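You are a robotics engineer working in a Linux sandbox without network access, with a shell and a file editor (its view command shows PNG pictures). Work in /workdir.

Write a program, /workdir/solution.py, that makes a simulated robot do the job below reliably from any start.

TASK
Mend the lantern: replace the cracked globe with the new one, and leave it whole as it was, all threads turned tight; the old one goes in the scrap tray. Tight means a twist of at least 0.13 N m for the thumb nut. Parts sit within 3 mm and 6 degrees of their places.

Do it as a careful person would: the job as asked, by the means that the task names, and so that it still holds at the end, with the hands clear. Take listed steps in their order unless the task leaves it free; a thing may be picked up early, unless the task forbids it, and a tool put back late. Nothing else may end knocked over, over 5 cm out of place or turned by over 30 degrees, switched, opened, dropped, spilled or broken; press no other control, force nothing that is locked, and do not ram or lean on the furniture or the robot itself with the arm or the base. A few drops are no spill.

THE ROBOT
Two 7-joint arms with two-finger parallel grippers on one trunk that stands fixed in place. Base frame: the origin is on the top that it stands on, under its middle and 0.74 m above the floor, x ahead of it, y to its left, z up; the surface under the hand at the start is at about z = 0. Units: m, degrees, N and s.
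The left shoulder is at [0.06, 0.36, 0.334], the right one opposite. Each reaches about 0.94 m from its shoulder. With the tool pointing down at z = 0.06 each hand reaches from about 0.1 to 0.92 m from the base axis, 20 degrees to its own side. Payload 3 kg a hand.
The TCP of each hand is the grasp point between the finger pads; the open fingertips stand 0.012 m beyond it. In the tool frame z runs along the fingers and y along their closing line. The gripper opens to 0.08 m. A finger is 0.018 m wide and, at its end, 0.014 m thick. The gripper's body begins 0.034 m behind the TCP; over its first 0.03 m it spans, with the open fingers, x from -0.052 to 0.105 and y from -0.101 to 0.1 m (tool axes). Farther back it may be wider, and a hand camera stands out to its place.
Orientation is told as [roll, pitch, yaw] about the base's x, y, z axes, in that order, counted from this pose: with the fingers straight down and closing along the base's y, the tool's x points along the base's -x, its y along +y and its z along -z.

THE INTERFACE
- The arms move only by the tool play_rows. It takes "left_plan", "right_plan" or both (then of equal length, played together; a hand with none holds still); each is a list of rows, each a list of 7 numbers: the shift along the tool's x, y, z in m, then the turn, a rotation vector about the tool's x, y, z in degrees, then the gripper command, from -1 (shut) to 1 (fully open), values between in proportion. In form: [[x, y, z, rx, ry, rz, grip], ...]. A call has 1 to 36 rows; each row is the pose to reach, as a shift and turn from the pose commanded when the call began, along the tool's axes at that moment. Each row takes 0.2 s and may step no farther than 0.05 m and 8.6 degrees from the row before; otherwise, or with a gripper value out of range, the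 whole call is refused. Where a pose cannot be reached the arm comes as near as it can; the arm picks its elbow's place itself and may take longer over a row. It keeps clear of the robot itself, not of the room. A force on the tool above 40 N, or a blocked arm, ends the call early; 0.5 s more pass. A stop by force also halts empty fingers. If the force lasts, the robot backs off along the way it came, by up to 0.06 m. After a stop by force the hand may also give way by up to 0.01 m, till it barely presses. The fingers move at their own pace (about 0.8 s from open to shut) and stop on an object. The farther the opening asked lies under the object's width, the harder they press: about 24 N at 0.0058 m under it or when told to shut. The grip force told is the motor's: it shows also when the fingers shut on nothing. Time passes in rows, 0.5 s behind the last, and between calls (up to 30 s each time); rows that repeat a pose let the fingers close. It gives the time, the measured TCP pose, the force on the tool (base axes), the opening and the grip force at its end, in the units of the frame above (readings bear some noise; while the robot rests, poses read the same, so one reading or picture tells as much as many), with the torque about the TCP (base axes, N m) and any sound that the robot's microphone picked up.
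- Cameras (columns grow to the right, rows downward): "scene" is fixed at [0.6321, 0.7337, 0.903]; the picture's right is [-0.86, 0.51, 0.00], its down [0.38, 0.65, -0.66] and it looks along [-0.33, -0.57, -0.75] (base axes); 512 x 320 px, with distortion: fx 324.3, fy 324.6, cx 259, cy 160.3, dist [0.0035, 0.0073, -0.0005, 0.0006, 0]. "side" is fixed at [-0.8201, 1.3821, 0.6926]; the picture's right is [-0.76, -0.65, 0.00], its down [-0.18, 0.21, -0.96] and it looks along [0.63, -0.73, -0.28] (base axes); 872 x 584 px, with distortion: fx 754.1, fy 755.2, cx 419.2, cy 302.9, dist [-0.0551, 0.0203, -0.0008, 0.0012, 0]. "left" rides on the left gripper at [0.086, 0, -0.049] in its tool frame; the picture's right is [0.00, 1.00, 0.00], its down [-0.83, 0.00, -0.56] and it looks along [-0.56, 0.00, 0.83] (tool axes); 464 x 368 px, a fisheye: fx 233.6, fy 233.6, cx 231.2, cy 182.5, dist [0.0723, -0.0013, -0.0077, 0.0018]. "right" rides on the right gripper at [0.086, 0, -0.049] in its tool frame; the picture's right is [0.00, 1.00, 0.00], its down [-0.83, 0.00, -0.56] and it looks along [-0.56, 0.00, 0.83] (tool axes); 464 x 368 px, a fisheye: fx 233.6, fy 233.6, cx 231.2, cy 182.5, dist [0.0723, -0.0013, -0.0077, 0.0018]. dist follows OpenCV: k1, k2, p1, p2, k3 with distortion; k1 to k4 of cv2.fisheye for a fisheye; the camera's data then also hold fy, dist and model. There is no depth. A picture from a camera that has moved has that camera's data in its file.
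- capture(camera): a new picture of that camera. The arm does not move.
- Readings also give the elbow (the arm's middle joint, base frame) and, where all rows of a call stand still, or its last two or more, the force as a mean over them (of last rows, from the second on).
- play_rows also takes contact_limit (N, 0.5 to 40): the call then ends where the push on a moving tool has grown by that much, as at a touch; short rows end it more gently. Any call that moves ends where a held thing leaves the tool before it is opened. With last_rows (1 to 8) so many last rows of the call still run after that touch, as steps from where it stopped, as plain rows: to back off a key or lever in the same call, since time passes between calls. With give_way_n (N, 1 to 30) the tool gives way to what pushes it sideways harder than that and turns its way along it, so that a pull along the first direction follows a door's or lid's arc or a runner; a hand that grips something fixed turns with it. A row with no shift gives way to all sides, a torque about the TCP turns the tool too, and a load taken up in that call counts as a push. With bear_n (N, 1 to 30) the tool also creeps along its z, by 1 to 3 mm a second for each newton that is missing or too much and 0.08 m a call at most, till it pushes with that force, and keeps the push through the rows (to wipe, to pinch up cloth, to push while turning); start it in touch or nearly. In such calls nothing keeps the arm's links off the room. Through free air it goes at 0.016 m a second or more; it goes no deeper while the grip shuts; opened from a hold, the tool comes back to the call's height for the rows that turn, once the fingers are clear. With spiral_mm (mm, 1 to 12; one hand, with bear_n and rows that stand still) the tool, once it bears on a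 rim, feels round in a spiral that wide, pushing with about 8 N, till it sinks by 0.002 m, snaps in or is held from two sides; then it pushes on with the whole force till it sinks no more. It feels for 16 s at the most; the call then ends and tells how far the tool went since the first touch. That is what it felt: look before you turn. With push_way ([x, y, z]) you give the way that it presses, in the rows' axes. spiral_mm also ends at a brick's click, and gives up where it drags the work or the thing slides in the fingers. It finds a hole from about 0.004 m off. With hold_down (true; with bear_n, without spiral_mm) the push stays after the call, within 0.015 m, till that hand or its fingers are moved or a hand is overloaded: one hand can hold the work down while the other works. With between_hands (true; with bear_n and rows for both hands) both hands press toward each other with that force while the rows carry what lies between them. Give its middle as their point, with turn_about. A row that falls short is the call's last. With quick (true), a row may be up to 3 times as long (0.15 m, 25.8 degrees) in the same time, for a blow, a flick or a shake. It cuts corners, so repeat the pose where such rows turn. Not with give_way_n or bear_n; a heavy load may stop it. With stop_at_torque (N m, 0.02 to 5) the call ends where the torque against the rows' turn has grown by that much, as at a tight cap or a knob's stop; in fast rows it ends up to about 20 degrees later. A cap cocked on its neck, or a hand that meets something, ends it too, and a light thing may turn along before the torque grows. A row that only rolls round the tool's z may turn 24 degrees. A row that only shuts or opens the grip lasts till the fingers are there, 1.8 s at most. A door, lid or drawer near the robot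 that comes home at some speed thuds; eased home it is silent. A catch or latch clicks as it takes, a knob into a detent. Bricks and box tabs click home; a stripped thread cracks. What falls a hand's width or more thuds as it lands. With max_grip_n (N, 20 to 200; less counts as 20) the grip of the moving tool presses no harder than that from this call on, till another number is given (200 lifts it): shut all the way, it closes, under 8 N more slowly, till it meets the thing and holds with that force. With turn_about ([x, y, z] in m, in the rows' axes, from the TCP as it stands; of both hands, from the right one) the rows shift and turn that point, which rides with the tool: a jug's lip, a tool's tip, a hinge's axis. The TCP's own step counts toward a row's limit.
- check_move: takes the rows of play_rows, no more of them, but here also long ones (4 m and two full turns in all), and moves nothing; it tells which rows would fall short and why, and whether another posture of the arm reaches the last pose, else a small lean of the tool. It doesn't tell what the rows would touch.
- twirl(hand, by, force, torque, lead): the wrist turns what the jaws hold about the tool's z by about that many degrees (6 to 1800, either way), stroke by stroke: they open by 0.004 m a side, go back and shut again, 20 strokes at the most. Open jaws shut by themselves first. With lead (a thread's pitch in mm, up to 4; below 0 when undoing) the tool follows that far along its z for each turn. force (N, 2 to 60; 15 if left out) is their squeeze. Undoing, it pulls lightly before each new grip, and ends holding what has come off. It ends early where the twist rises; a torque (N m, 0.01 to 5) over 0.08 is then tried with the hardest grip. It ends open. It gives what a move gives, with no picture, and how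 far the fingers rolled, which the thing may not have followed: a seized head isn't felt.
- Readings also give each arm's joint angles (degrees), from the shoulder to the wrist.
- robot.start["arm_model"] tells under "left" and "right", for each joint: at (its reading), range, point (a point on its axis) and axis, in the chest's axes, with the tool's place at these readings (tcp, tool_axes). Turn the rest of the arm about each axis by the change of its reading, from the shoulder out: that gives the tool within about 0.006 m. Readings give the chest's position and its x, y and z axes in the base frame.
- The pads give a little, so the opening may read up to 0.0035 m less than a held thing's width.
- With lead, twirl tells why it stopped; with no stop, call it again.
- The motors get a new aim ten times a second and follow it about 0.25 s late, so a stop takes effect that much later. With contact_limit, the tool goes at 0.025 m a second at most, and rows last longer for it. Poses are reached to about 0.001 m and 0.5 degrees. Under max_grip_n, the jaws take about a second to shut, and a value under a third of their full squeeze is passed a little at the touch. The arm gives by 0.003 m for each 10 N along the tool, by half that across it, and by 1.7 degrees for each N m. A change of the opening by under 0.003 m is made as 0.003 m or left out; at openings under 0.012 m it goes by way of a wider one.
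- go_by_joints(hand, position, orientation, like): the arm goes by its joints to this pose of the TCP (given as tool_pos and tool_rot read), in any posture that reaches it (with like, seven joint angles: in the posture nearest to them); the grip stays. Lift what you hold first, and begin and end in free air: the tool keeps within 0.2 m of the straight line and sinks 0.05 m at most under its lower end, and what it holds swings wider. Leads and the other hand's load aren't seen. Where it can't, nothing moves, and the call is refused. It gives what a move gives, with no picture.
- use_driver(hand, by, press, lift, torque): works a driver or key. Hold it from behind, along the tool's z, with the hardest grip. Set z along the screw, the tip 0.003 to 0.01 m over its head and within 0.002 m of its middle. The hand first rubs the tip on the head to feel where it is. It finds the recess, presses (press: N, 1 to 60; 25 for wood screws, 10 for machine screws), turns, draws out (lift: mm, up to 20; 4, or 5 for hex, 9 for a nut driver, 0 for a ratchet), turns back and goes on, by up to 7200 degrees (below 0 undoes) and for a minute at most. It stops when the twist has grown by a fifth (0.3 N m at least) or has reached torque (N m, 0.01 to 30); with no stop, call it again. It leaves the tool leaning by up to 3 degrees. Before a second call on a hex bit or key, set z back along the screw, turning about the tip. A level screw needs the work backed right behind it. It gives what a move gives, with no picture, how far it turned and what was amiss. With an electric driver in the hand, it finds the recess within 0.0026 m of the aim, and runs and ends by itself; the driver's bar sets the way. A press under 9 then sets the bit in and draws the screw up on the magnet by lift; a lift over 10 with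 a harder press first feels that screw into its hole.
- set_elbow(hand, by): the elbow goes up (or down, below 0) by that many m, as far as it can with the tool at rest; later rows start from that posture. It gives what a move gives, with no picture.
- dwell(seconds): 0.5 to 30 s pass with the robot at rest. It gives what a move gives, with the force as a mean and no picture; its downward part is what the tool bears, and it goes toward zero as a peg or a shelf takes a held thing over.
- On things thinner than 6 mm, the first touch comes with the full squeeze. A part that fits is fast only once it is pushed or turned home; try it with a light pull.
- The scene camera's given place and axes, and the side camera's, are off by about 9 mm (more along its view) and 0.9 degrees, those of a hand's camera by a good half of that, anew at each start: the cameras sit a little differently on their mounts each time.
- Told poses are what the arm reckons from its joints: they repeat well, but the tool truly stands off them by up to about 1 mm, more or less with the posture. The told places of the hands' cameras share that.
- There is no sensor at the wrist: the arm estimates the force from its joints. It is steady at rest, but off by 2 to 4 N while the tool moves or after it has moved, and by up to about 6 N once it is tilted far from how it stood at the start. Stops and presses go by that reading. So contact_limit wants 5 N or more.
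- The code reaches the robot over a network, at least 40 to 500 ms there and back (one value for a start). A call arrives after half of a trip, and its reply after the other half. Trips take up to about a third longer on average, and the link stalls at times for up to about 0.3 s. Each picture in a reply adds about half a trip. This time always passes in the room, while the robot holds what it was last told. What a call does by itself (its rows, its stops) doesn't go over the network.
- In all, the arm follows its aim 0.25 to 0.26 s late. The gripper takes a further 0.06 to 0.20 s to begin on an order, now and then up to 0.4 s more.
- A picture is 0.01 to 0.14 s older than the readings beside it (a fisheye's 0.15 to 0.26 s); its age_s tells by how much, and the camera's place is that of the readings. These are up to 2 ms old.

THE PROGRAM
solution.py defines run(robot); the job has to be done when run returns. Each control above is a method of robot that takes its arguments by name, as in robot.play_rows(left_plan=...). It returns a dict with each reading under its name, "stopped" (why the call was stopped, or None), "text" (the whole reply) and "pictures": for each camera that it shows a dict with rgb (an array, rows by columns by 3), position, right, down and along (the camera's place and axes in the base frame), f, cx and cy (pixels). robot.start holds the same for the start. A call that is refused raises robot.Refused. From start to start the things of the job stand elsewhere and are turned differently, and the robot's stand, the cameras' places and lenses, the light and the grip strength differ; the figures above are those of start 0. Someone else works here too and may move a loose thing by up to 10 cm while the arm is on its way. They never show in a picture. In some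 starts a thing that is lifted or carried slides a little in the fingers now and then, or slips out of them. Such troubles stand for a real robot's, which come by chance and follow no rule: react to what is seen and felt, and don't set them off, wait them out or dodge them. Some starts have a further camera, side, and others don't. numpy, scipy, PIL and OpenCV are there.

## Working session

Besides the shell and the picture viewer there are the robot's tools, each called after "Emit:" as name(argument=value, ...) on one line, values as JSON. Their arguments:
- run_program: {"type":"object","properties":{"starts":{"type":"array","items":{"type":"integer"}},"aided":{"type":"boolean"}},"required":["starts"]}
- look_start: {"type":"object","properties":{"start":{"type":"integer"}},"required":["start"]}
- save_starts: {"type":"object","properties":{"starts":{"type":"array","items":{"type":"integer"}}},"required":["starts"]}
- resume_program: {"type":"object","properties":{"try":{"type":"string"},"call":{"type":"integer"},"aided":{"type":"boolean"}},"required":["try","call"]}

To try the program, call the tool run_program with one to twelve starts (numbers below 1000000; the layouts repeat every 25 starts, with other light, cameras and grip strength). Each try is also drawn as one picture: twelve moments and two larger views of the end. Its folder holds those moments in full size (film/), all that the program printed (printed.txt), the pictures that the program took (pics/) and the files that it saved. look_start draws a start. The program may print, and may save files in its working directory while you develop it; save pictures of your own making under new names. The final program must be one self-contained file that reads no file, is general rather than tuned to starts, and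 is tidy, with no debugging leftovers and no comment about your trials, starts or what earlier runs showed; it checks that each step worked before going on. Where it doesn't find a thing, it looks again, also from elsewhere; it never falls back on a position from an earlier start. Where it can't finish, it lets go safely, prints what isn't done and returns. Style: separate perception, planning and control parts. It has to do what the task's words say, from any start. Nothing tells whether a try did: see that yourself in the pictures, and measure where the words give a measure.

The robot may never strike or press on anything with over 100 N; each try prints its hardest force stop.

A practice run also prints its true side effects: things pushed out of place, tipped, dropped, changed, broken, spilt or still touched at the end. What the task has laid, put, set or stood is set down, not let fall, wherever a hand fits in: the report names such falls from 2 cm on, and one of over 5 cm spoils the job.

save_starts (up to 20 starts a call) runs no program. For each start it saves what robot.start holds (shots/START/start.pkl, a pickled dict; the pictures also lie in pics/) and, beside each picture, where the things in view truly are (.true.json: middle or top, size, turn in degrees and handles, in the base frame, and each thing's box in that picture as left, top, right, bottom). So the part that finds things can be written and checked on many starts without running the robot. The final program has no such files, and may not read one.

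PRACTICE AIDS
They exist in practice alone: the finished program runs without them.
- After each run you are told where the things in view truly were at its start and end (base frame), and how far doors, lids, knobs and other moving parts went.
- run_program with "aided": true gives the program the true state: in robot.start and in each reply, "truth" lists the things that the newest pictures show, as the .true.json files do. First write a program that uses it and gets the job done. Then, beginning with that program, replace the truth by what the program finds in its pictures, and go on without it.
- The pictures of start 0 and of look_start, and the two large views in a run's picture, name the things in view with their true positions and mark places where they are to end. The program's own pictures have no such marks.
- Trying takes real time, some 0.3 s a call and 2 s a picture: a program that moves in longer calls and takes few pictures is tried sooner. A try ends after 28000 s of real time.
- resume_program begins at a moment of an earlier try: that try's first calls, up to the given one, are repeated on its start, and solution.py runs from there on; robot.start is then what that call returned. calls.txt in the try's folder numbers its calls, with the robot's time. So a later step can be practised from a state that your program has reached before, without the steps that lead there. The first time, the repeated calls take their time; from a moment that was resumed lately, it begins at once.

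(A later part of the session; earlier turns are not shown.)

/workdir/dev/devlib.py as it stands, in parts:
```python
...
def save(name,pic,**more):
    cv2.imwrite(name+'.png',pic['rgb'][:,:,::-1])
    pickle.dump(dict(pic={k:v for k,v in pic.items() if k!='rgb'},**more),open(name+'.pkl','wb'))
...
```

```bash
cd /workdir; cat src/33_sight.py; cat src/50_control.py
```

```text
# ---------------------------------------------------------------- perception: finding things

FOUND = {'fine': 0.35, 'coarse': 0.27}    # least match of a stack, from near and from afar
SHOWN = {NUT: 0.4, HOOD: 0.35, GUARD: 0.3, REFLECTOR: 0.36, NEW_GLOBE: 0.2, OLD_GLOBE: 0.25}    # and of its uppermost part
RESTS = {NUT: 0.33, HOOD: 0.35, GUARD: 0.28, REFLECTOR: 0.38, NEW_GLOBE: 0.35, OLD_GLOBE: 0.4}    # and of one that has fallen
HOLD_SPREAD = np.array([0.002, 0.002, 0.008, 0.12])   # of a held part: ahead, aside, up, lean in radians


def apart(places, others):
    """Which of the places are not taken by the robot or the other things, which are listed with their feet."""
    free = trunk_distance(places * LEVEL) > 0
    for thing, foot in others:
        free &= (np.linalg.norm((places - foot)[:, :2], axis=1) > thing.radius + 0.01) | (thing is TRAY)
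    return free


def covered(views, area, before=1.):
    """Places in this area of the map where something may have come to stand, since the views show less bare table.

    before is the share of views that showed each cell bare.
    """
    bare, seen = colour_votes(views, 'table', map_points())
    area = area & ndimage.binary_dilation(before * seen - bare > np.maximum(0.3 * before * seen, 0.7), iterations=2)
    places = grid(0.9, 0.005) + [0.3, 0, 0]
    return places[map_lookup(np.float32(area), places) > 0.5]


class Sight:
    """Finds things in the pictures of the hands' cameras. A stack gives the feet of things that stand on one spot."""

    def __init__(self, pictures):
        """pictures holds, for each hand, some pictures of the table that were taken with open fingers."""
        self.mounts = {hand: find_mount(some) for hand, some in pictures.items()}
        self.hues = {hand: usual_hue([View(picture, self.mounts[hand], OPEN) for picture in some])
                     for hand, some in pictures.items()}

    def view(self, hand, picture, opening=OPEN):
        view = View(picture, self.mounts[hand], opening)
        view.sort_colours(self.hues[hand])
        return view

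    @staticmethod
    def find(views, stack, shifts, others=(), grain='fine'):
        """The shift, near one of those given, at which the views show the stack; or None.

        others lists things with their feet, where the stack cannot be.
        The clear globe shows faintly in the shade, so it is given credit for standing where it is expected.
        """
        shifts = shifts[apart(next(iter(stack.values())) + shifts, others)]
        best, least = None, FOUND[grain] - 0.05 * (GUARD in stack and HOOD not in stack and LANTERN in stack)
        for start in best_guesses(partial(match, views, stack, grain='coarse'), shifts, 0.04 if grain == 'fine' else 0.1)[:4]:
            shift = climb(lambda moves: match(views, stack, moves, grain) - 0.01 * np.square((moves - start)[:, 2] / 0.002),
                          start, [0.002, 0.002, 0.001], 8, 80)
            score = match(views, stack, shift[None], grain)[0]
            score += 0.06 * (list(stack) == [NEW_GLOBE] and np.linalg.norm(shift) < 0.008)
            if score > least:
                best, least = shift, score
        return best

    def search(self, views, stack, area, others):
        """The level shift that takes a stack from the origin to where it stands in this area of the map; or None."""
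        shift = self.find(views, stack, covered(views, area), others, 'coarse')
        return None if shift is None else shift * LEVEL

    @staticmethod
    def find_fallen(views, part, places, lean, grain):
        """Ways in which the part may rest near these places, with about this lean.

        Each is given as its match and its pose: the place under the part's middle, the heading and lean of its axis.
        """
        def score(poses, grain=grain):
            middles = poses[:, :3] + part.middle(poses[:, 4])[:, None] * UP
            moves = np.column_stack([middles, Rotation.from_euler('ZY', poses[:, 3:], degrees=True).as_rotvec()])
            return match(views, {part: -part.height / 2 * UP}, moves, grain)

        if not len(places):
            return []
        headings = np.arange(0., 180 if lean == 90 else 360, 10 if lean > 45 else 45) if lean % 180 else [0.]
        guesses = np.concatenate([np.pad(places, ((0, 0), (0, 2))) + [0, 0, 0, heading, lean] for heading in headings])
        spread, found = np.array([0.003, 0.003, 0.001, 5 if lean > 45 else 20, 2 if lean % 180 else 0.1]), []
        for start in best_guesses(partial(score, grain='coarse'), guesses, 0.08)[:8]:
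            pose = climb(lambda poses: score(poses) - 0.003 * np.square((poses - start) / spread)[:, [2, 4]].sum(1),
                         start, spread, 8, 100)
            found.append((score(pose[None])[0] / (1.6 if lean == 90 and grain == 'fine' else 1), pose))
        return found

    @staticmethod
    def shows(view, stack, part):
        """Whether this part of the stack is there, and level. The reflector shows better away from the lantern."""
        least = SHOWN[part] + 0.15 * (part is REFLECTOR and LANTERN not in stack)
        return match([view], stack, np.zeros((1, 3)), 'fine', part)[0] > least

    def raised(self, view, stack):
        """Whether the stack has been lifted off the table."""
        shift = self.find([view], stack, np.concatenate([grid(0.004, 0.002) + height * UP for height in (0, 0.006, 0.012)]))
        return shift is not None and shift[2] > 0.005

    @staticmethod
    def hold(view, stack):
        """How a stack sits in the fingers: its shift from these feet, and its lean about the tool's y."""
        aside = view.tool_axes[:, 1]
        basis = np.zeros((4, 6))
        basis[:3, :3], basis[3, 3:] = (np.cross(UP, aside), aside, UP), aside * (NUT not in stack)

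        def score(values, grain='fine'):
            moves = values @ basis + np.pad(view.tcp, (0, 3))
            return match([view], shifted(stack, -view.tcp), moves, grain) - 0.01 * np.square(values / HOLD_SPREAD).sum(1)

        ticks = [-0.003, 0, 0.003], [0.], np.arange(-0.02, 0.005, 0.002), np.radians(np.arange(-18, 19, 6))
        values = np.stack(np.meshgrid(*ticks), -1).reshape(-1, 4)
        starts = np.zeros(4), values[score(values, 'coarse').argmax()]
        values = max((climb(score, start, [0.0012, 0.001, 0.0015, 0.04], 10, 120) for start in starts),
                     key=lambda values: score(values[None])[0])
        return (values @ basis)[:3], np.degrees(values[3]) * (NUT not in stack)


# ---------------------------------------------------------------- control

class Arm:
    """One arm of the robot: its readings, and moves in the base frame."""

    def __init__(self, robot, hand):
        self.robot, self.hand = robot, hand
        self.asked, self.tilt = OPEN, 0.    # the opening that the fingers drive to, and their tilt
        self.read(robot.start)
        self.aim = self.point, self.axes

    def read(self, reply):
        self.point = np.array(reply[self.hand + '_tool_pos'])
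        self.axes = Rotation.from_euler('xyz', reply[self.hand + '_tool_rot'], degrees=True).as_matrix() @ FINGERS_DOWN
        self.joints = np.array(reply[self.hand + '_joint angles'])
        self.force = np.array(reply[self.hand + '_contact_force'])
        self.torque = np.array(reply[self.hand + '_torque'])
        self.opening = reply[self.hand + '_opening']
        self.stopped = reply.get('stopped') or ('out of reach' in reply['text'] and 'the pose is out of reach')

    @property
    def heading(self):
        return heading_of(self.aim[1])

    @property
    def pressing(self):
        return abs(self.opening - self.asked) > 0.0025

    def call(self, control, aim=None, **arguments):
        """Use one of the robot's controls. aim is the pose that it should end at, if that is known."""
        try:
            reply = getattr(self.robot, control)(**arguments)
        except self.robot.Refused as refusal:
            raise Trouble(f'{control} was refused: {refusal}') from None
        self.read(reply)
        arrived = (aim and not self.stopped and np.linalg.norm(aim[0] - self.point) < 0.006
                   and np.linalg.norm(aim[1] - self.axes) < 0.04)
        self.aim = aim if arrived else (self.point, self.axes)
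        if control == 'go_by_joints' or abs(tilt_of(self.aim[1]) - self.tilt) > 4:
            self.tilt = tilt_of(self.aim[1])
        return reply

    def play(self, poses, **options):
        """Go through these poses, one a row. Tells whether all were played."""
        grip = 2 * self.asked / OPEN - 1
        for first in range(0, len(poses), 36):
            (origin, axes), some = self.aim, poses[first:first + 36]
            rows = [[*(axes.T @ (point - origin)), *Rotation.from_matrix(axes.T @ turned).as_rotvec(degrees=True), grip]
                    for point, turned in some]
            self.call('play_rows', some[-1], **{self.hand + '_plan': np.round(rows, 6).tolist()}, **options)
            if self.stopped:
                return False
        return True

    def path(self, stops, step):
        """Poses along straight lines through the stops. Each is a point with the turn and the pitch up to there."""
        poses = [self.aim]
        for *point, turn, pitch in stops:
            origin, axes = poses[-1]
            self.tilt += pitch
            lean = Rotation.from_matrix(tool_axes(heading_of(axes), self.tilt) @ axes.T)
            count = int(max(np.linalg.norm(point - origin) / step, np.hypot(turn, np.degrees(lean.magnitude())) / 8)) + 1
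            if len(stops) == 1 or count > 1 or turn or np.linalg.norm(point - origin) > 0.001:
                poses += [(origin + share * (point - origin),
                           (Rotation.from_euler('z', share * turn, degrees=True) * lean ** share).as_matrix() @ axes)
                          for share in np.arange(1, count + 1) / count]
        return poses[1:]

    def line(self, point, turn=0., step=0.03):
        return self.path([(*point, turn, 0)], step)

    def move_through(self, stops, step=0.04):
        """Move through free air."""
        if not self.play(self.path(stops, step)) or np.linalg.norm(self.point - stops[-1][:3]) > 0.006:
            raise Trouble(f'the {self.hand} hand did not get there: {self.stopped or "it fell short"}')

    def move(self, point, turn=0., step=0.03):
        self.move_through([(*point, turn, 0)], step)

    def feel(self, point, step, limit):
        """Move slowly till a touch. Tells whether the point was reached."""
        return self.play(self.line(point, step=step), contact_limit=limit)

    def settle(self, point):
        """Take out what the joints' friction leaves between the aim and the tool."""
        for _ in range(2):
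            if np.linalg.norm(point - self.point) > 0.0005:
                self.play(self.line(self.aim[0] + point - self.point))

        letting_go = self.pressing and self.asked < self.opening < opening
        self.asked = opening
        self.play([self.aim])
        if letting_go:
            self.aim = self.point, self.aim[1]

    def shut_on(self, part, grasp, ridden=False):
        """Take hold of a part. Under a rider the fingers drive no farther than a full squeeze needs, lest they snap on it."""
        width = grasp.width or part.width
        self.set_grip(OPEN if grasp.ajar < width else (width - 0.007) * ridden)
        if self.stopped or abs(self.opening - width) > 0.003:
            raise Trouble(f'the fingers did not get the {part.name}: they are {self.opening:.3f} m apart')

    def open_to(self, opening):
        if abs(self.opening - opening) > 0.003:
            self.set_grip(opening)

    def withdraw(self, opening):
        """Let go with this opening, and go up into free air. Fingers that are caught inside a thing are drawn out shut."""
        self.open_to(opening)
        if self.opening < opening - 0.01:
            self.set_grip(0)
            self.feel(self.aim[0] - 0.05 * self.aim[1][:, 2], 0.005, 15)
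        if self.point[2] < ENTRY_HEIGHT - 0.005:
            self.feel(entry_point(self.aim[0] + LOOK_RISE * UP), 0.005, 15)
        self.open_to(OPEN)

    def go(self, postures):
        """Go through these postures by the joints, in steps so short that the arm keeps to the straight way."""
        for start, goal in zip([self.joints] + postures, postures):
            count = int(np.ceil(np.abs(goal - start).max() / 40 - 0.02))
            for share in np.arange(1, count + 1) / max(count, 1):
                joints = start + share * (goal - start)
                point, axes = tool_pose(self.hand, joints)
                angles = Rotation.from_matrix(axes @ FINGERS_DOWN).as_euler('xyz', degrees=True)
                self.call('go_by_joints', (point, axes), hand=self.hand, position=point.tolist(),
                          orientation=angles.tolist(), like=joints.tolist())
                astray = np.linalg.norm(np.subtract(*arm_balls(self.hand, [joints, self.joints])[0][:, 9:]), axis=1).max()
                if self.stopped or astray > 0.06:
                    raise Trouble(f'the {self.hand} arm did not get to its posture: {self.stopped or "it took another"}')

    def roll(self, turn):
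        """Turn the upright tool on the spot, in long steps."""
        point, axes = self.aim
        turns = np.linspace(0, turn, int(abs(turn) / 22) + 2)[1:]
        if not self.play([(point, axes @ Rotation.from_euler('z', -angle, degrees=True).as_matrix()) for angle in turns]):
            raise Trouble(f'the {self.hand} hand could not turn: {self.stopped}')

    def seek_hole(self):
        """Bear down lightly and feel round till the held part sinks."""
        self.play([self.aim] * 3, bear_n=7, spiral_mm=5, push_way=(self.aim[1].T @ -UP).tolist())

    def capture(self):
        """A picture from the hand's camera, taken once the arm is at rest."""
        time.sleep(0.3)
        return self.robot.capture(camera=self.hand)['pictures'][self.hand]
```

```bash
cd /workdir; cat dev/mont.py; python3 - <<'E'
from PIL import Image, ImageDraw
import glob
fs=sorted(glob.glob('runs/084_start1058/pics/*.png'))[-18:]
W=Image.new('RGB',(6*310,3*246))
for i,f in enumerate(fs):
    im=Image.open(f).resize((310,246)); ImageDraw.Draw(im).text((3,3),f.split('/')[-1],fill='yellow'); W.paste(im,(i%6*310,i//6*246))
W.save('/tmp/m.png')
E
```

```text
import sys,cv2,numpy as np
# mont.py dir cols scale names...
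d=sys.argv[1];cols=int(sys.argv[2]);k=float(sys.argv[3]);ims=[]
for n in sys.argv[4:]:
    crop=None
    if ':' in n: n,c=n.split(':'); crop=list(map(int,c.split(',')))
    im=cv2.imread(f'{d}/{n}.png')
    if crop: im=im[crop[1]:crop[3],crop[0]:crop[2]]
    im=cv2.resize(im,None,fx=k,fy=k,interpolation=cv2.INTER_CUBIC)
    cv2.putText(im,n,(5,18),0,0.6,(255,255,0),2); ims.append(im)
H=max(i.shape[0] for i in ims);W=max(i.shape[1] for i in ims)
rows=-(-len(ims)//cols);out=np.zeros((H*rows,W*cols,3),np.uint8)
for i,im in enumerate(ims): out[i//cols*H:i//cols*H+im.shape[0],i%cols*W:i%cols*W+im.shape[1]]=im
cv2.imwrite('/workdir/pics/m.png',out)
```

View /tmp/m.png

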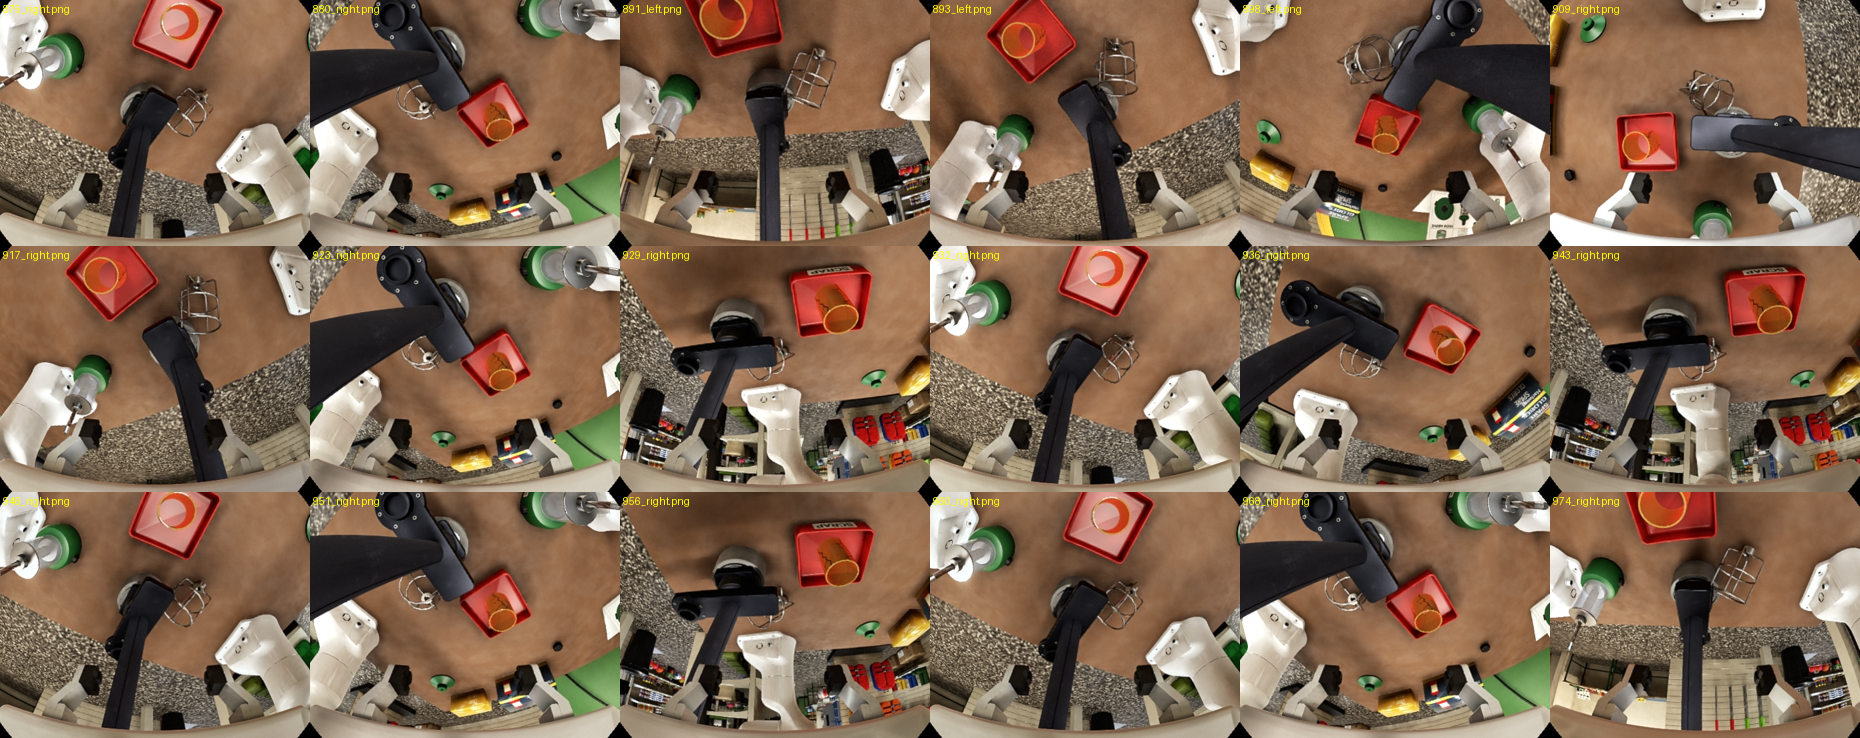

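```bash
cd /workdir; cat src/40_planning.py
```

```text
# ---------------------------------------------------------------- planning

SPACE_CORNER = np.array([-0.5, -1.1, -0.02])
SPACE_CELL = 0.02
SPACE_SHAPE = (76, 111, 60)
LOOK_RISE = 0.06        # a look pose lies so far above the grasp
LOOK_BACK = 0.04        # and, for tilted fingers, so far behind it
FEELING_HEIGHT = 0.2    # below this a hand may feel its way to a part that is hemmed in
ENTRY_HEIGHT = 0.24     # no joint move ends lower than this
OVER_ROD = 0.212        # height of a part's foot while it is carried over the lantern
OVER_TABLE = 0.053      # and from where it is lowered on to the table or into the tray
CARRYING = np.array([0.03, OVER_TABLE, 0.09, 0.112, OVER_ROD])    # elsewhere it is no higher than things in its way call for
BESIDE = 0.125          # so far from the rod a part goes from the one height to the other
ROOM = 0.012            # least clearance of a planned move
OWN_ROOM, ARMS_ROOM = 0.012, 0.018    # what the robot adds to that within an arm, and between the arms
JOINT_ROOM = 7.
DETOUR_MIN = JOINT_MIN + [15, 15, 15, 35, 15, 15, 15]    # a detour does not stretch the elbow
DETOUR_MAX = JOINT_MAX - [15, 15, 15, 15, 15, 35, 15]    # or fold the hand against the forearm
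LEAST_FREEDOM = 0.004
LEAST_SWING = 50.       # of the hand over the nut
SLACKS = (1., 0.5, 0.25)    # the shares of these margins that are tried in turn
ANY_TURN = np.arange(-180., 181., 15)


def other(hand):
    return HANDS[hand == 'left']


def first_plan(plans):
    """The first of the plans that is not None, if any."""
    return next(filter(None, plans), None)


def ball_gaps(a, a_radii, b, b_radii):
    """The least gap between two sets of balls, for each of n postures."""
    a, b = a.astype(np.float32), b.astype(np.float32)
    squares = (a * a).sum(-1)[:, :, None] + (b * b).sum(-1)[:, None] - 2 * a @ b.transpose(0, 2, 1)
    return (np.sqrt(np.abs(squares)) - np.float32(a_radii[:, None] + b_radii)).min((1, 2))


class World:
    """What stands on the table: the clutter as a height map, the things as upright cylinders."""

    def __init__(self, heights, top):
        self.feet = {}
        self.lying = {}     # the heading and lean of the axes of parts that have fallen
        self.cramped = {}   # for parts that are hemmed in, how far a hand that feels its way may cut into the margins
        self.inside = map_distance(~top)
        self.open = top & (map_distance(heights == 0) < 0.035) & (trunk_distance(map_points()) > 0)
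        cells = np.moveaxis(np.indices(SPACE_SHAPE), 0, -1) * SPACE_CELL + SPACE_CORNER
        self.field = trunk_distance(cells)
        for height in np.unique(heights[heights > 0]):
            across = map_lookup(map_distance(heights >= height), cells[:, :, 0])
            self.field = np.minimum(self.field, np.hypot(across[..., None], np.maximum(cells[..., 2] - height, 0)) - 0.01)

    def changed(self, feet):
        """The same world with these things elsewhere, or gone (None)."""
        world = copy(self)
        world.feet = {thing: foot for thing, foot in (self.feet | feet).items() if foot is not None}
        return world

    def distance(self, points):
        """Distance of points from the clutter and the trunk."""
        index = np.moveaxis((points - SPACE_CORNER) / SPACE_CELL, -1, 0)
        return ndimage.map_coordinates(self.field, index, order=1, mode='nearest')

    def rest(self, hand):
        """The posture of an idle arm. Its shoulder turns its narrow side to a lantern that stands close by."""
        x, y, _ = ARM_FOOT - self.feet.get(LANTERN, 0 * UP) * MIRROR[hand]
        turn = np.clip(np.degrees(np.arctan2(x, -y)), -60, 60) * (np.hypot(x, y) < 0.28)
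        return REST + turn * np.array([1, 0, -1, 0, 0, 0, 0])

    def extent(self, thing):
        """The radius and height of the room that a thing takes."""
        if thing not in self.lying:
            return thing.radius, thing.height
        return np.hypot(thing.radius, thing.height / 2), max(2 * thing.radius, thing.height)

    def step_clear(self, thing, foot):
        """The small step that a thing needs if it stands here, close to something fixed."""
        steps = np.concatenate([length * level(np.arange(0., 360., 30)) for length in np.arange(0, 0.031, 0.005)])
        room = self.distance(foot + steps + 0.07 * UP) - thing.radius
        return steps[np.argmax(np.minimum(room, ROOM + 0.003) - 0.1 * np.linalg.norm(steps, axis=1))]

    def way_out(self, part):
        """The first step of a part that is taken up."""
        foot = self.feet[part]
        step = self.step_clear(part, foot) * (LANTERN not in self.things_at(foot))
        return step + 0.005 * UP * step.any()

    def way_back(self, place):
        """The shift that the lantern needs if it has crept well away from this place, or up to the robot."""
        foot = self.feet[LANTERN]
        if 0.025 < np.linalg.norm(place - foot) < 0.06:
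            return place + self.step_clear(LANTERN, place) - foot
        return self.step_clear(LANTERN, foot) * (trunk_distance(foot) < LANTERN.radius + ROOM)

    def things_at(self, point):
        """The things that stand on this spot, one on top of the other."""
        return [thing for thing, foot in self.feet.items() if np.hypot(*(foot - point)[:2]) < 0.035]

    def stack(self, thing):
        """The feet of all that stands on the same spot as this thing."""
        return {part: self.feet[part] for part in self.things_at(self.feet[thing])}

    def others(self, things):
        """The other things, with their feet."""
        return [(thing, foot) for thing, foot in self.feet.items() if thing not in things]

    def riders(self, part):
        """The things that go along when the part is lifted, itself included."""
        stack = self.things_at(self.feet[part])
        return [part] + [REFLECTOR] * (part in (OLD_GLOBE, NEW_GLOBE) and REFLECTOR in stack)

    def clearance(self, hand, joints, idle=None, skip=(), load=None):
        """The least room round the arm in each posture.

        idle is the other arm's posture unless it rests, skip lists things to leave out, load is (part, grasp) of what is held.
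        """
        balls, tcp = arm_balls(hand, joints)
        idle = self.rest(other(hand)) if idle is None else idle
        moving, radii = balls[:, 4:], BALL_RADIUS[4:]
        links, wrist, shoulder = (BALL_LINK > 0) & (BALL_LINK < 7), slice(23, None), slice(0, 9)
        own = [(balls[:, links, 2] - BALL_RADIUS[links]).min(1),
               ball_gaps(balls[:, wrist], BALL_RADIUS[wrist], balls[:, shoulder], BALL_RADIUS[shoulder]) - OWN_ROOM,
               ball_gaps(moving, radii, arm_balls(other(hand), idle)[0], BALL_RADIUS) - ARMS_ROOM]
        rooms = [(self.distance(moving) - radii).min(1)]
        if load:
            part, grasp = load
            rooms += [self.distance(tcp + (rise - grasp.height) * UP) - part.radius for rise in (0.01, part.height)]
        for thing, foot in self.feet.items():
            if thing not in skip:
                radius, top = np.add(self.extent(thing), (0, foot[2]))
                across = np.maximum(np.linalg.norm(moving[..., :2] - foot[:2], axis=-1) - radius, 0)
                rooms.append((np.hypot(across, np.maximum(moving[..., 2] - top, 0)) - radii).min(1))
                if load:
                    across = np.linalg.norm(tcp[:, :2] - foot[:2], axis=-1) - radius - part.radius
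                    rooms.append(np.where(tcp[:, 2] - grasp.height - top > ROOM, 1, across))
        give = sum(cut * ((np.linalg.norm((tcp - self.feet[part]) * LEVEL, axis=1) < 0.09) & (tcp[:, 2] < FEELING_HEIGHT))
                   for part, cut in self.cramped.items() if part in self.feet)
        return np.min([*own, np.min(rooms, 0) + give], 0)

    def free_spots(self, part, lanes=()):
        """Places on the table where the part can stand, clear of all else and of the lanes (rows of x, y, z, radius)."""
        spots = map_points()[::3, ::3].reshape(-1, 3)
        free = np.minimum(self.distance(spots + 0.02 * UP), map_lookup(self.inside, spots) - 0.02) > part.radius + 0.03
        free &= spots[:, 0] > 0.05
        for thing, foot in self.feet.items():
            if thing is not part:
                free &= np.linalg.norm(spots[:, :2] - foot[:2], axis=1) > self.extent(thing)[0] + part.radius + 0.04
        spots = spots[free]
        for x, y, z, radius in lanes:
            if z - radius < part.height + 2 * ROOM:
                spots = spots[np.hypot(spots[:, 0] - x, spots[:, 1] - y) > radius + part.radius + 2 * ROOM]
        return spots


def grasp_point(foot, heading, grasp):
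    """Where the TCP is while it holds a part that stands here."""
    return foot + grasp.height * UP - grasp.short * level(heading)


def look_point(foot, heading, grasp):
    """Where the TCP is for a look at a part that it is to take, or has let go."""
    return grasp_point(foot, heading, grasp) + LOOK_RISE * UP - LOOK_BACK * grasp.tilt / 75 * level(heading)


def entry_point(point):
    """The point in free air above this one."""
    return point + np.maximum(ENTRY_HEIGHT - point[..., 2:], 0) * UP


class Ways:
    """Many ways for one arm to do a move, followed side by side. Those that fail drop out.

    slack scales the margins that a way has to keep.
    """

    def __init__(self, world, hand, slack=1., **columns):
        self.world, self.hand, self.slack = world, hand, slack
        count = len(columns['joints'])
        self.columns = dict(room=np.ones(count), joint_room=np.full(count, 90.), freedom=np.ones(count)) | columns

    def __len__(self):
        return len(self.columns['joints'])

    def __getitem__(self, name):
        return self.columns[name]

    def take(self, index=slice(None), **columns):
        """Some of the ways, with new columns."""
        kept = {name: column[index] for name, column in self.columns.items()}
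        return Ways(self.world, self.hand, self.slack, **kept | columns)

    def arrive(self, point, heading, tilt, rounds, **check):
        """The ways that get to these poses from where they are."""
        joints, miss, freedom = solve_ik(self.hand, self['joints'], point, tool_axes(heading, tilt), rounds)
        ways = self.take(joints=joints, point=point, heading=heading, tilt=tilt, freedom=np.minimum(self['freedom'], freedom),
                         joint_room=np.minimum(self['joint_room'], joint_room(joints)))
        ways = ways.take((miss < 0.002) & (ways['joint_room'] > JOINT_ROOM * self.slack)
                         & (ways['freedom'] > LEAST_FREEDOM * self.slack))
        if len(ways):
            ways = ways.take(room=np.minimum(ways['room'], self.world.clearance(self.hand, ways['joints'], **check)))
        return ways.take(ways['room'] > ROOM * self.slack)

    def follow(self, point, turn=0., pitch=0., **check):
        """The ways that get along a straight line to these points while their heading and tilt change so much."""
        ways = self.take(shift=point - self['point'], spin=turn + np.zeros(len(self)), pitch=pitch + np.zeros(len(self)))
        steps = int(max(np.linalg.norm(ways['shift'], axis=1).max(initial=0) / 0.035,
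                        np.hypot(ways['spin'], ways['pitch']).max(initial=0) / 12)) + 1
        for _ in range(steps):
            if len(ways):
                ways = ways.arrive(ways['point'] + ways['shift'] / steps, ways['heading'] + ways['spin'] / steps,
                                   ways['tilt'] + ways['pitch'] / steps, 2 if len(self) > 1 else 4, **check)
        return ways

    def with_swing(self, **check):
        """The ways in which the hand has room to roll to and fro."""
        reach = []
        for sense in (-1, 1):
            free, angle = np.ones(len(self), bool), np.zeros(len(self))
            for step in range(10, 101, 10):
                joints = self['joints'] + sense * step * np.eye(7)[6]
                if free.any():
                    free &= (joint_room(joints) > JOINT_ROOM) & (self.world.clearance(self.hand, joints, **check) > ROOM / 2)
                angle[free] = step
            reach.append(sense * angle)
        ways = self.take(hindrance=self['hindrance'] + (200 - reach[1] + reach[0]) / 50)
        return ways.take(reach[1] - reach[0] >= LEAST_SWING * self.slack)

    def free_turn(self, sense, **check):
        """How far the hand of a single way can turn on the spot in this sense."""
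        ways = self
        for turn in range(0, 90, 10):
            ways = ways.follow(ways['point'], 10 * sense, **check)
            if not (len(ways) and JOINT_MIN[6] + 20 < ways['joints'][0, 6] < JOINT_MAX[6] - 20):
                return turn * sense
        return 90 * sense

    def first(self):
        return {name: column[0] for name, column in self.columns.items()}

    def merit(self):
        return (np.minimum(self['room'], 0.035) / 0.01 + np.minimum(self['joint_room'], 25) / 12
                + np.minimum(self['freedom'], 0.02) / 0.01 - self.columns.get('hindrance', 0))

    def best(self, count, cost=0.):
        return self.take(np.argsort(cost - self.merit())[:count])


@dataclass
class Plan:
    """How a part is taken, and where it goes."""
    hand: str
    grasp: Grasp
    entry: np.ndarray           # the posture in which the hand starts down
    heading: float              # of the fingers at the grasp
    merit: float
    goal: np.ndarray = None
    exit: np.ndarray = None     # the posture in which the hand ends, over the goal
    lanes: np.ndarray = None    # the room that the arm takes at both ends


class Planner:
    """Finds ways to move parts.

    slack scales the margins that they have to keep. failed lists the parts and plans that did not work out.
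    """

    def __init__(self, world, random, slack=1., failed=()):
        self.world, self.random, self.slack, self.failed = world, random, slack, failed

    def postures(self, hand, points, headings, tilt, tries, **check):
        """Postures that put the tool at one of the points, with the heading that belongs to it."""
        points, headings = np.repeat(points, tries, 0), np.repeat(headings, tries).astype(float)
        seeds = self.random.uniform([-120, -60, -120, 60, -140, 20, -170], [120, 80, 120, 165, 140, 150, 80],
                                    (len(headings), 7))
        ways = Ways(self.world, hand, self.slack, joints=seeds)
        ways = ways.arrive(points, headings, np.full(len(ways), float(tilt)), 25, **check)
        return ways.take(np.unique(np.round(ways['joints'] / 12), axis=0, return_index=True)[1])

    def pick_ways(self, hand, part, grasp):
        """Ways to come down on the part and take hold of it."""
        foot = self.world.feet[part]
        there = self.world.things_at(foot)
        headings, tries = np.arange(0., 360., 7.5 if grasp.tilt > 45 else 15), 40
        if grasp.spin is not None:
            headings, tries = np.array([self.world.lying[part][0] + grasp.spin]), 300
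        ways = self.postures(hand, grasp_point(foot, headings, grasp), headings, grasp.tilt, tries, skip=there)
        ways = ways.follow(look_point(foot, ways['heading'], grasp), skip=there)
        ways = ways.follow(entry_point(ways['point']), skip=there)
        ways = ways.take(entry=ways['joints'], first=ways['heading'])
        for place in (look_point, grasp_point):
            ways = ways.follow(place(foot, ways['heading'], grasp), skip=there)
        hindrance = np.zeros(len(ways))
        for thing, plan in self.failed:
            hindrance += 4 * (thing is part and plan.hand == hand) * (np.abs(ways['entry'] - plan.entry).max(1) < 40)
        return ways.take(held=ways['joints'], hindrance=hindrance)

    def stops(self, ways, part, grasp):
        """The corners of the ways' carrying paths, as the TCP's place with the turn and the pitch up to there (n, 6, 5).

        A path keeps to its own height while it is not over the lantern.
        """
        foot, put, goal, turn = self.world.feet[part], grasp.put or grasp, ways['goal'], ways['turn']
        high = (ways['height'] == OVER_ROD) | bool(grasp.put or part in self.world.cramped)
        off, onto = (LANTERN in self.world.things_at(place) for place in (foot, goal[0]))
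        least = 0.025 + max(foot[2] * (not off), goal[0, 2] * (not onto))
        low = np.maximum(np.where(high, OVER_TABLE, ways['height']), least)
        first, second, last = (np.where(over, OVER_ROD + max(put.height, part.height), height + put.height)[:, None] * UP
                               for over, height in ((off | high & (not onto), low), (onto, low),
                                                    (onto, np.minimum(low, max(OVER_TABLE, least)))))
        near = np.minimum(BESIDE / (1e-6 + np.linalg.norm((goal - foot) * LEVEL, axis=1)), 1)
        share = np.where(high, not onto, near if off else 1 - near * onto)
        early = np.where(high, not onto, not off) * turn
        out = ways['point'] + self.world.way_out(part)
        end = grasp_point(goal, ways['heading'] + turn, put) * LEVEL
        bend = (out + share[:, None] * (end - out)) * LEVEL
        points = np.stack([out, out * LEVEL + first, bend + first, bend + second, end + second, end + last], 1)
        turns = np.outer(early, [0, 0, 1, 0, -1, 0]) + np.outer(turn, [0, 0, 0, 0, 1, 0])
        return np.dstack([points, turns, np.outer(put.tilt - ways['tilt'], [0, 0, 1, 0, 0, 0])])

    def carry_ways(self, ways, part, grasp, goals, turns, count):
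        """Ways on from a hold of the part: up, across to one of the goals, down and away."""
        foot, put = self.world.feet[part], grasp.put or grasp
        there, carried = self.world.things_at(foot), self.world.riders(part)
        which, goal, turn, height = np.indices((len(ways), len(goals), len(turns), len(CARRYING))).reshape(4, -1)
        length = np.linalg.norm(goals[goal, :2] - foot[:2], axis=1) / 0.12 + np.abs(turns[turn]) / 120
        chosen = np.argsort(length + 1.5 * np.log(self.random.exponential(size=len(length))))[:count]
        length, height = length[chosen], CARRYING[height[chosen]]
        ways = ways.take(which[chosen], goal=goals[goal[chosen]], turn=turns[turn[chosen]], height=height,
                         effort=length + (height - CARRYING[0]) / 0.09 * (1.5 + length / 2))
        ways = ways.take(stops=self.stops(ways, part, grasp))
        for index in range(5):
            stop, check = ways['stops'][:, index], dict(skip=there) if index < 2 else dict(skip=carried, load=(part, put))
            ways = ways.follow(stop[:, :3], stop[:, 3], stop[:, 4], **check)
        at_goal = self.world.things_at(goals[0]) + carried
        ways = ways.follow(grasp_point(ways['goal'], ways['heading'], put), skip=at_goal, load=(part, put))
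        ways = ways.take(placed=ways['joints'])
        ways = ways.follow(look_point(ways['goal'], ways['heading'], put), skip=at_goal)
        return ways.follow(entry_point(ways['point']), skip=at_goal)

    def all_ways(self, part, grasps, goals, turns=ANY_TURN):
        """For each grasp and hand that can take the part to one of the goals, the ways to do so."""
        for grasp in grasps if len(goals) else ():
            for hand in HANDS:
                ways = self.pick_ways(hand, part, grasp)
                if len(ways):
                    ways = self.carry_ways(ways.best(80), part, grasp, np.array(goals), np.array(turns, float), 3000)
                if len(ways):
                    yield grasp, ways

    def transfer(self, part, grasps, goals, postures, turns=ANY_TURN):
        """The best way to take the part to one of the goals, or None. postures tells how the arms stand now."""
        plans = []
        for grasp, ways in self.all_ways(part, grasps, goals, turns):
            cost = ways['effort'] + np.abs(ways['entry'] - postures[ways.hand]).max(1) / 150
            way = ways.best(1, cost).first()
            balls = arm_balls(ways.hand, np.array([way['held'], way['placed']]))[0]
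            lanes = np.concatenate([balls, np.tile(BALL_RADIUS[:, None], (2, 1, 1))], 2).reshape(-1, 4)
            merit = (ways.merit() - cost).max() - abs(grasp.tilt) / 20
            plans.append(Plan(ways.hand, grasp, way['entry'], way['first'], merit, way['goal'], way['joints'], lanes))
        return max(plans, key=lambda plan: plan.merit, default=None)

    def taking(self, part, grasp, swing=False):
        """The best way just to take hold of the part, with room to roll the hand if swing is asked for; or None."""
        plans = []
        for hand in HANDS:
            ways = self.pick_ways(hand, part, grasp)
            ways = (ways.with_swing(skip=self.world.stack(part)) if swing else ways).best(1)
            if len(ways):
                plans.append(Plan(hand, grasp, ways['entry'][0], ways['first'][0], ways.merit()[0]))
        return max(plans, key=lambda plan: plan.merit, default=None)

    def spots_in_reach(self, part, grasps, goal, spots):
        """Those of the spots from which the part could be taken to the goal."""
        planner = Planner(self.world.changed({part: goal}), self.random, self.slack)
        found = [ways['goal'][ways.merit() > ways.merit().max() - 2] for _, ways in planner.all_ways(part, grasps, spots)]
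        return np.unique(np.concatenate(found), axis=0) if found else spots[:0]

    def roomy_spots(self, part, grasp, heading):
        """Other spots than its own, on which a hand could take the part with this grasp and heading."""
        spots = self.world.free_spots(part)
        points = grasp_point(spots[np.linalg.norm(spots - self.world.feet[part], axis=1) > 0.03], heading, grasp)
        headings = np.full(len(points), heading)
        found = [self.postures(hand, points, headings, grasp.tilt, 10, skip=[part])['point'] for hand in HANDS]
        return np.unique(np.concatenate(found), axis=0) - grasp_point(0, heading, grasp)

    def share_out_table(self, postures):
        """A spot for each part, such that none is in the way when another goes on or off the lantern.

        The new globe keeps its place if it can.
        """
        lantern, place = self.world.feet[LANTERN], self.world.feet[NEW_GLOBE]
        for keep_place, slack in ((True, 1), (False, 1), (True, 0.5), (False, 0.5), (True, 0.5), (False, 0.5)):
            world = self.world.changed({part: None for part in self.world.feet if part.fit})
            planner, lanes, spots = Planner(world, self.random, slack), [(*place, NEW_GLOBE.radius + 0.03)], {}
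            for part in (NEW_GLOBE, OLD_GLOBE, GUARD, HOOD, NUT):
                choices = [world.free_spots(part, lanes)]
                if part is NEW_GLOBE:
                    choices = [place[None] if keep_place else planner.spots_in_reach(part, part.loose, place, choices[0])]
                if part is OLD_GLOBE:
                    tray = world.feet[TRAY] + TRAY_FLOOR * UP
                    choices.insert(0, planner.spots_in_reach(part, part.loose, tray, choices[0]))
                world.feet[part] = lantern + part.seat * UP
                plan = first_plan(planner.transfer(part, [part.fit], goals, postures) for goals in choices)
                if plan is None:
                    break
                spots[part] = world.feet[part] = plan.goal
                lanes += list(plan.lanes)
            else:
                return spots
        return {}

    def route(self, hand, start, goal, **check):
        """Postures that lead from start to goal, straight in the joints from each to the next; or None."""
        ends = np.array([start, goal])
        room = self.world.clearance(hand, ends, **check).min()
        margin = min(0.03, 0.8 * room, room - 0.002)
        floor = min(NUT.seat + NUT.height, arm_balls(hand, ends)[0][:, 9:, 2].min() - 0.02)

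        def clear(a, b):
            a, b = np.broadcast_arrays(a, b)
            good = np.ones(len(a), bool)
            for share in self.random.permutation(np.linspace(0, 1, int(np.abs(a - b).max(initial=0) / 3) + 2)):
                if good.any():
                    joints = (a + share * (b - a))[good]
                    good[good] = ((self.world.clearance(hand, joints, **check) > margin)
                                  & (arm_balls(hand, joints)[0][:, 9:, 2].min(1) > floor))
            return good

        if clear(ends[:1], goal)[0]:
            return [goal]
        for spread in (15, 30, 45, 60, 60, 90, 90):
            vias = start + self.random.uniform(0, 1, (200, 1)) * (goal - start) + self.random.normal(0, spread, (200, 7))
            vias = np.clip(vias, DETOUR_MIN, DETOUR_MAX)
            tcp = arm_balls(hand, vias)[1]
            vias = vias[(tcp[:, 2] < 0.8) & (tcp[:, 0] > -0.1)]
            first, second = vias[clear(start, vias)], vias[clear(vias, goal)]
            pairs = np.array([(a, b) for a in first for b in second]).reshape(-1, 2, 7)
            length = np.linalg.norm(np.diff(pairs, axis=1, prepend=ends[None, :1].repeat(len(pairs), 0),
                                            append=ends[None, 1:].repeat(len(pairs), 0)), axis=2).sum(1)
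            pairs = pairs[np.argsort(length)[:150]]
            for a, b in pairs[clear(pairs[:, 0], pairs[:, 1])][:1]:
                return [a, b, goal]
        return None
```

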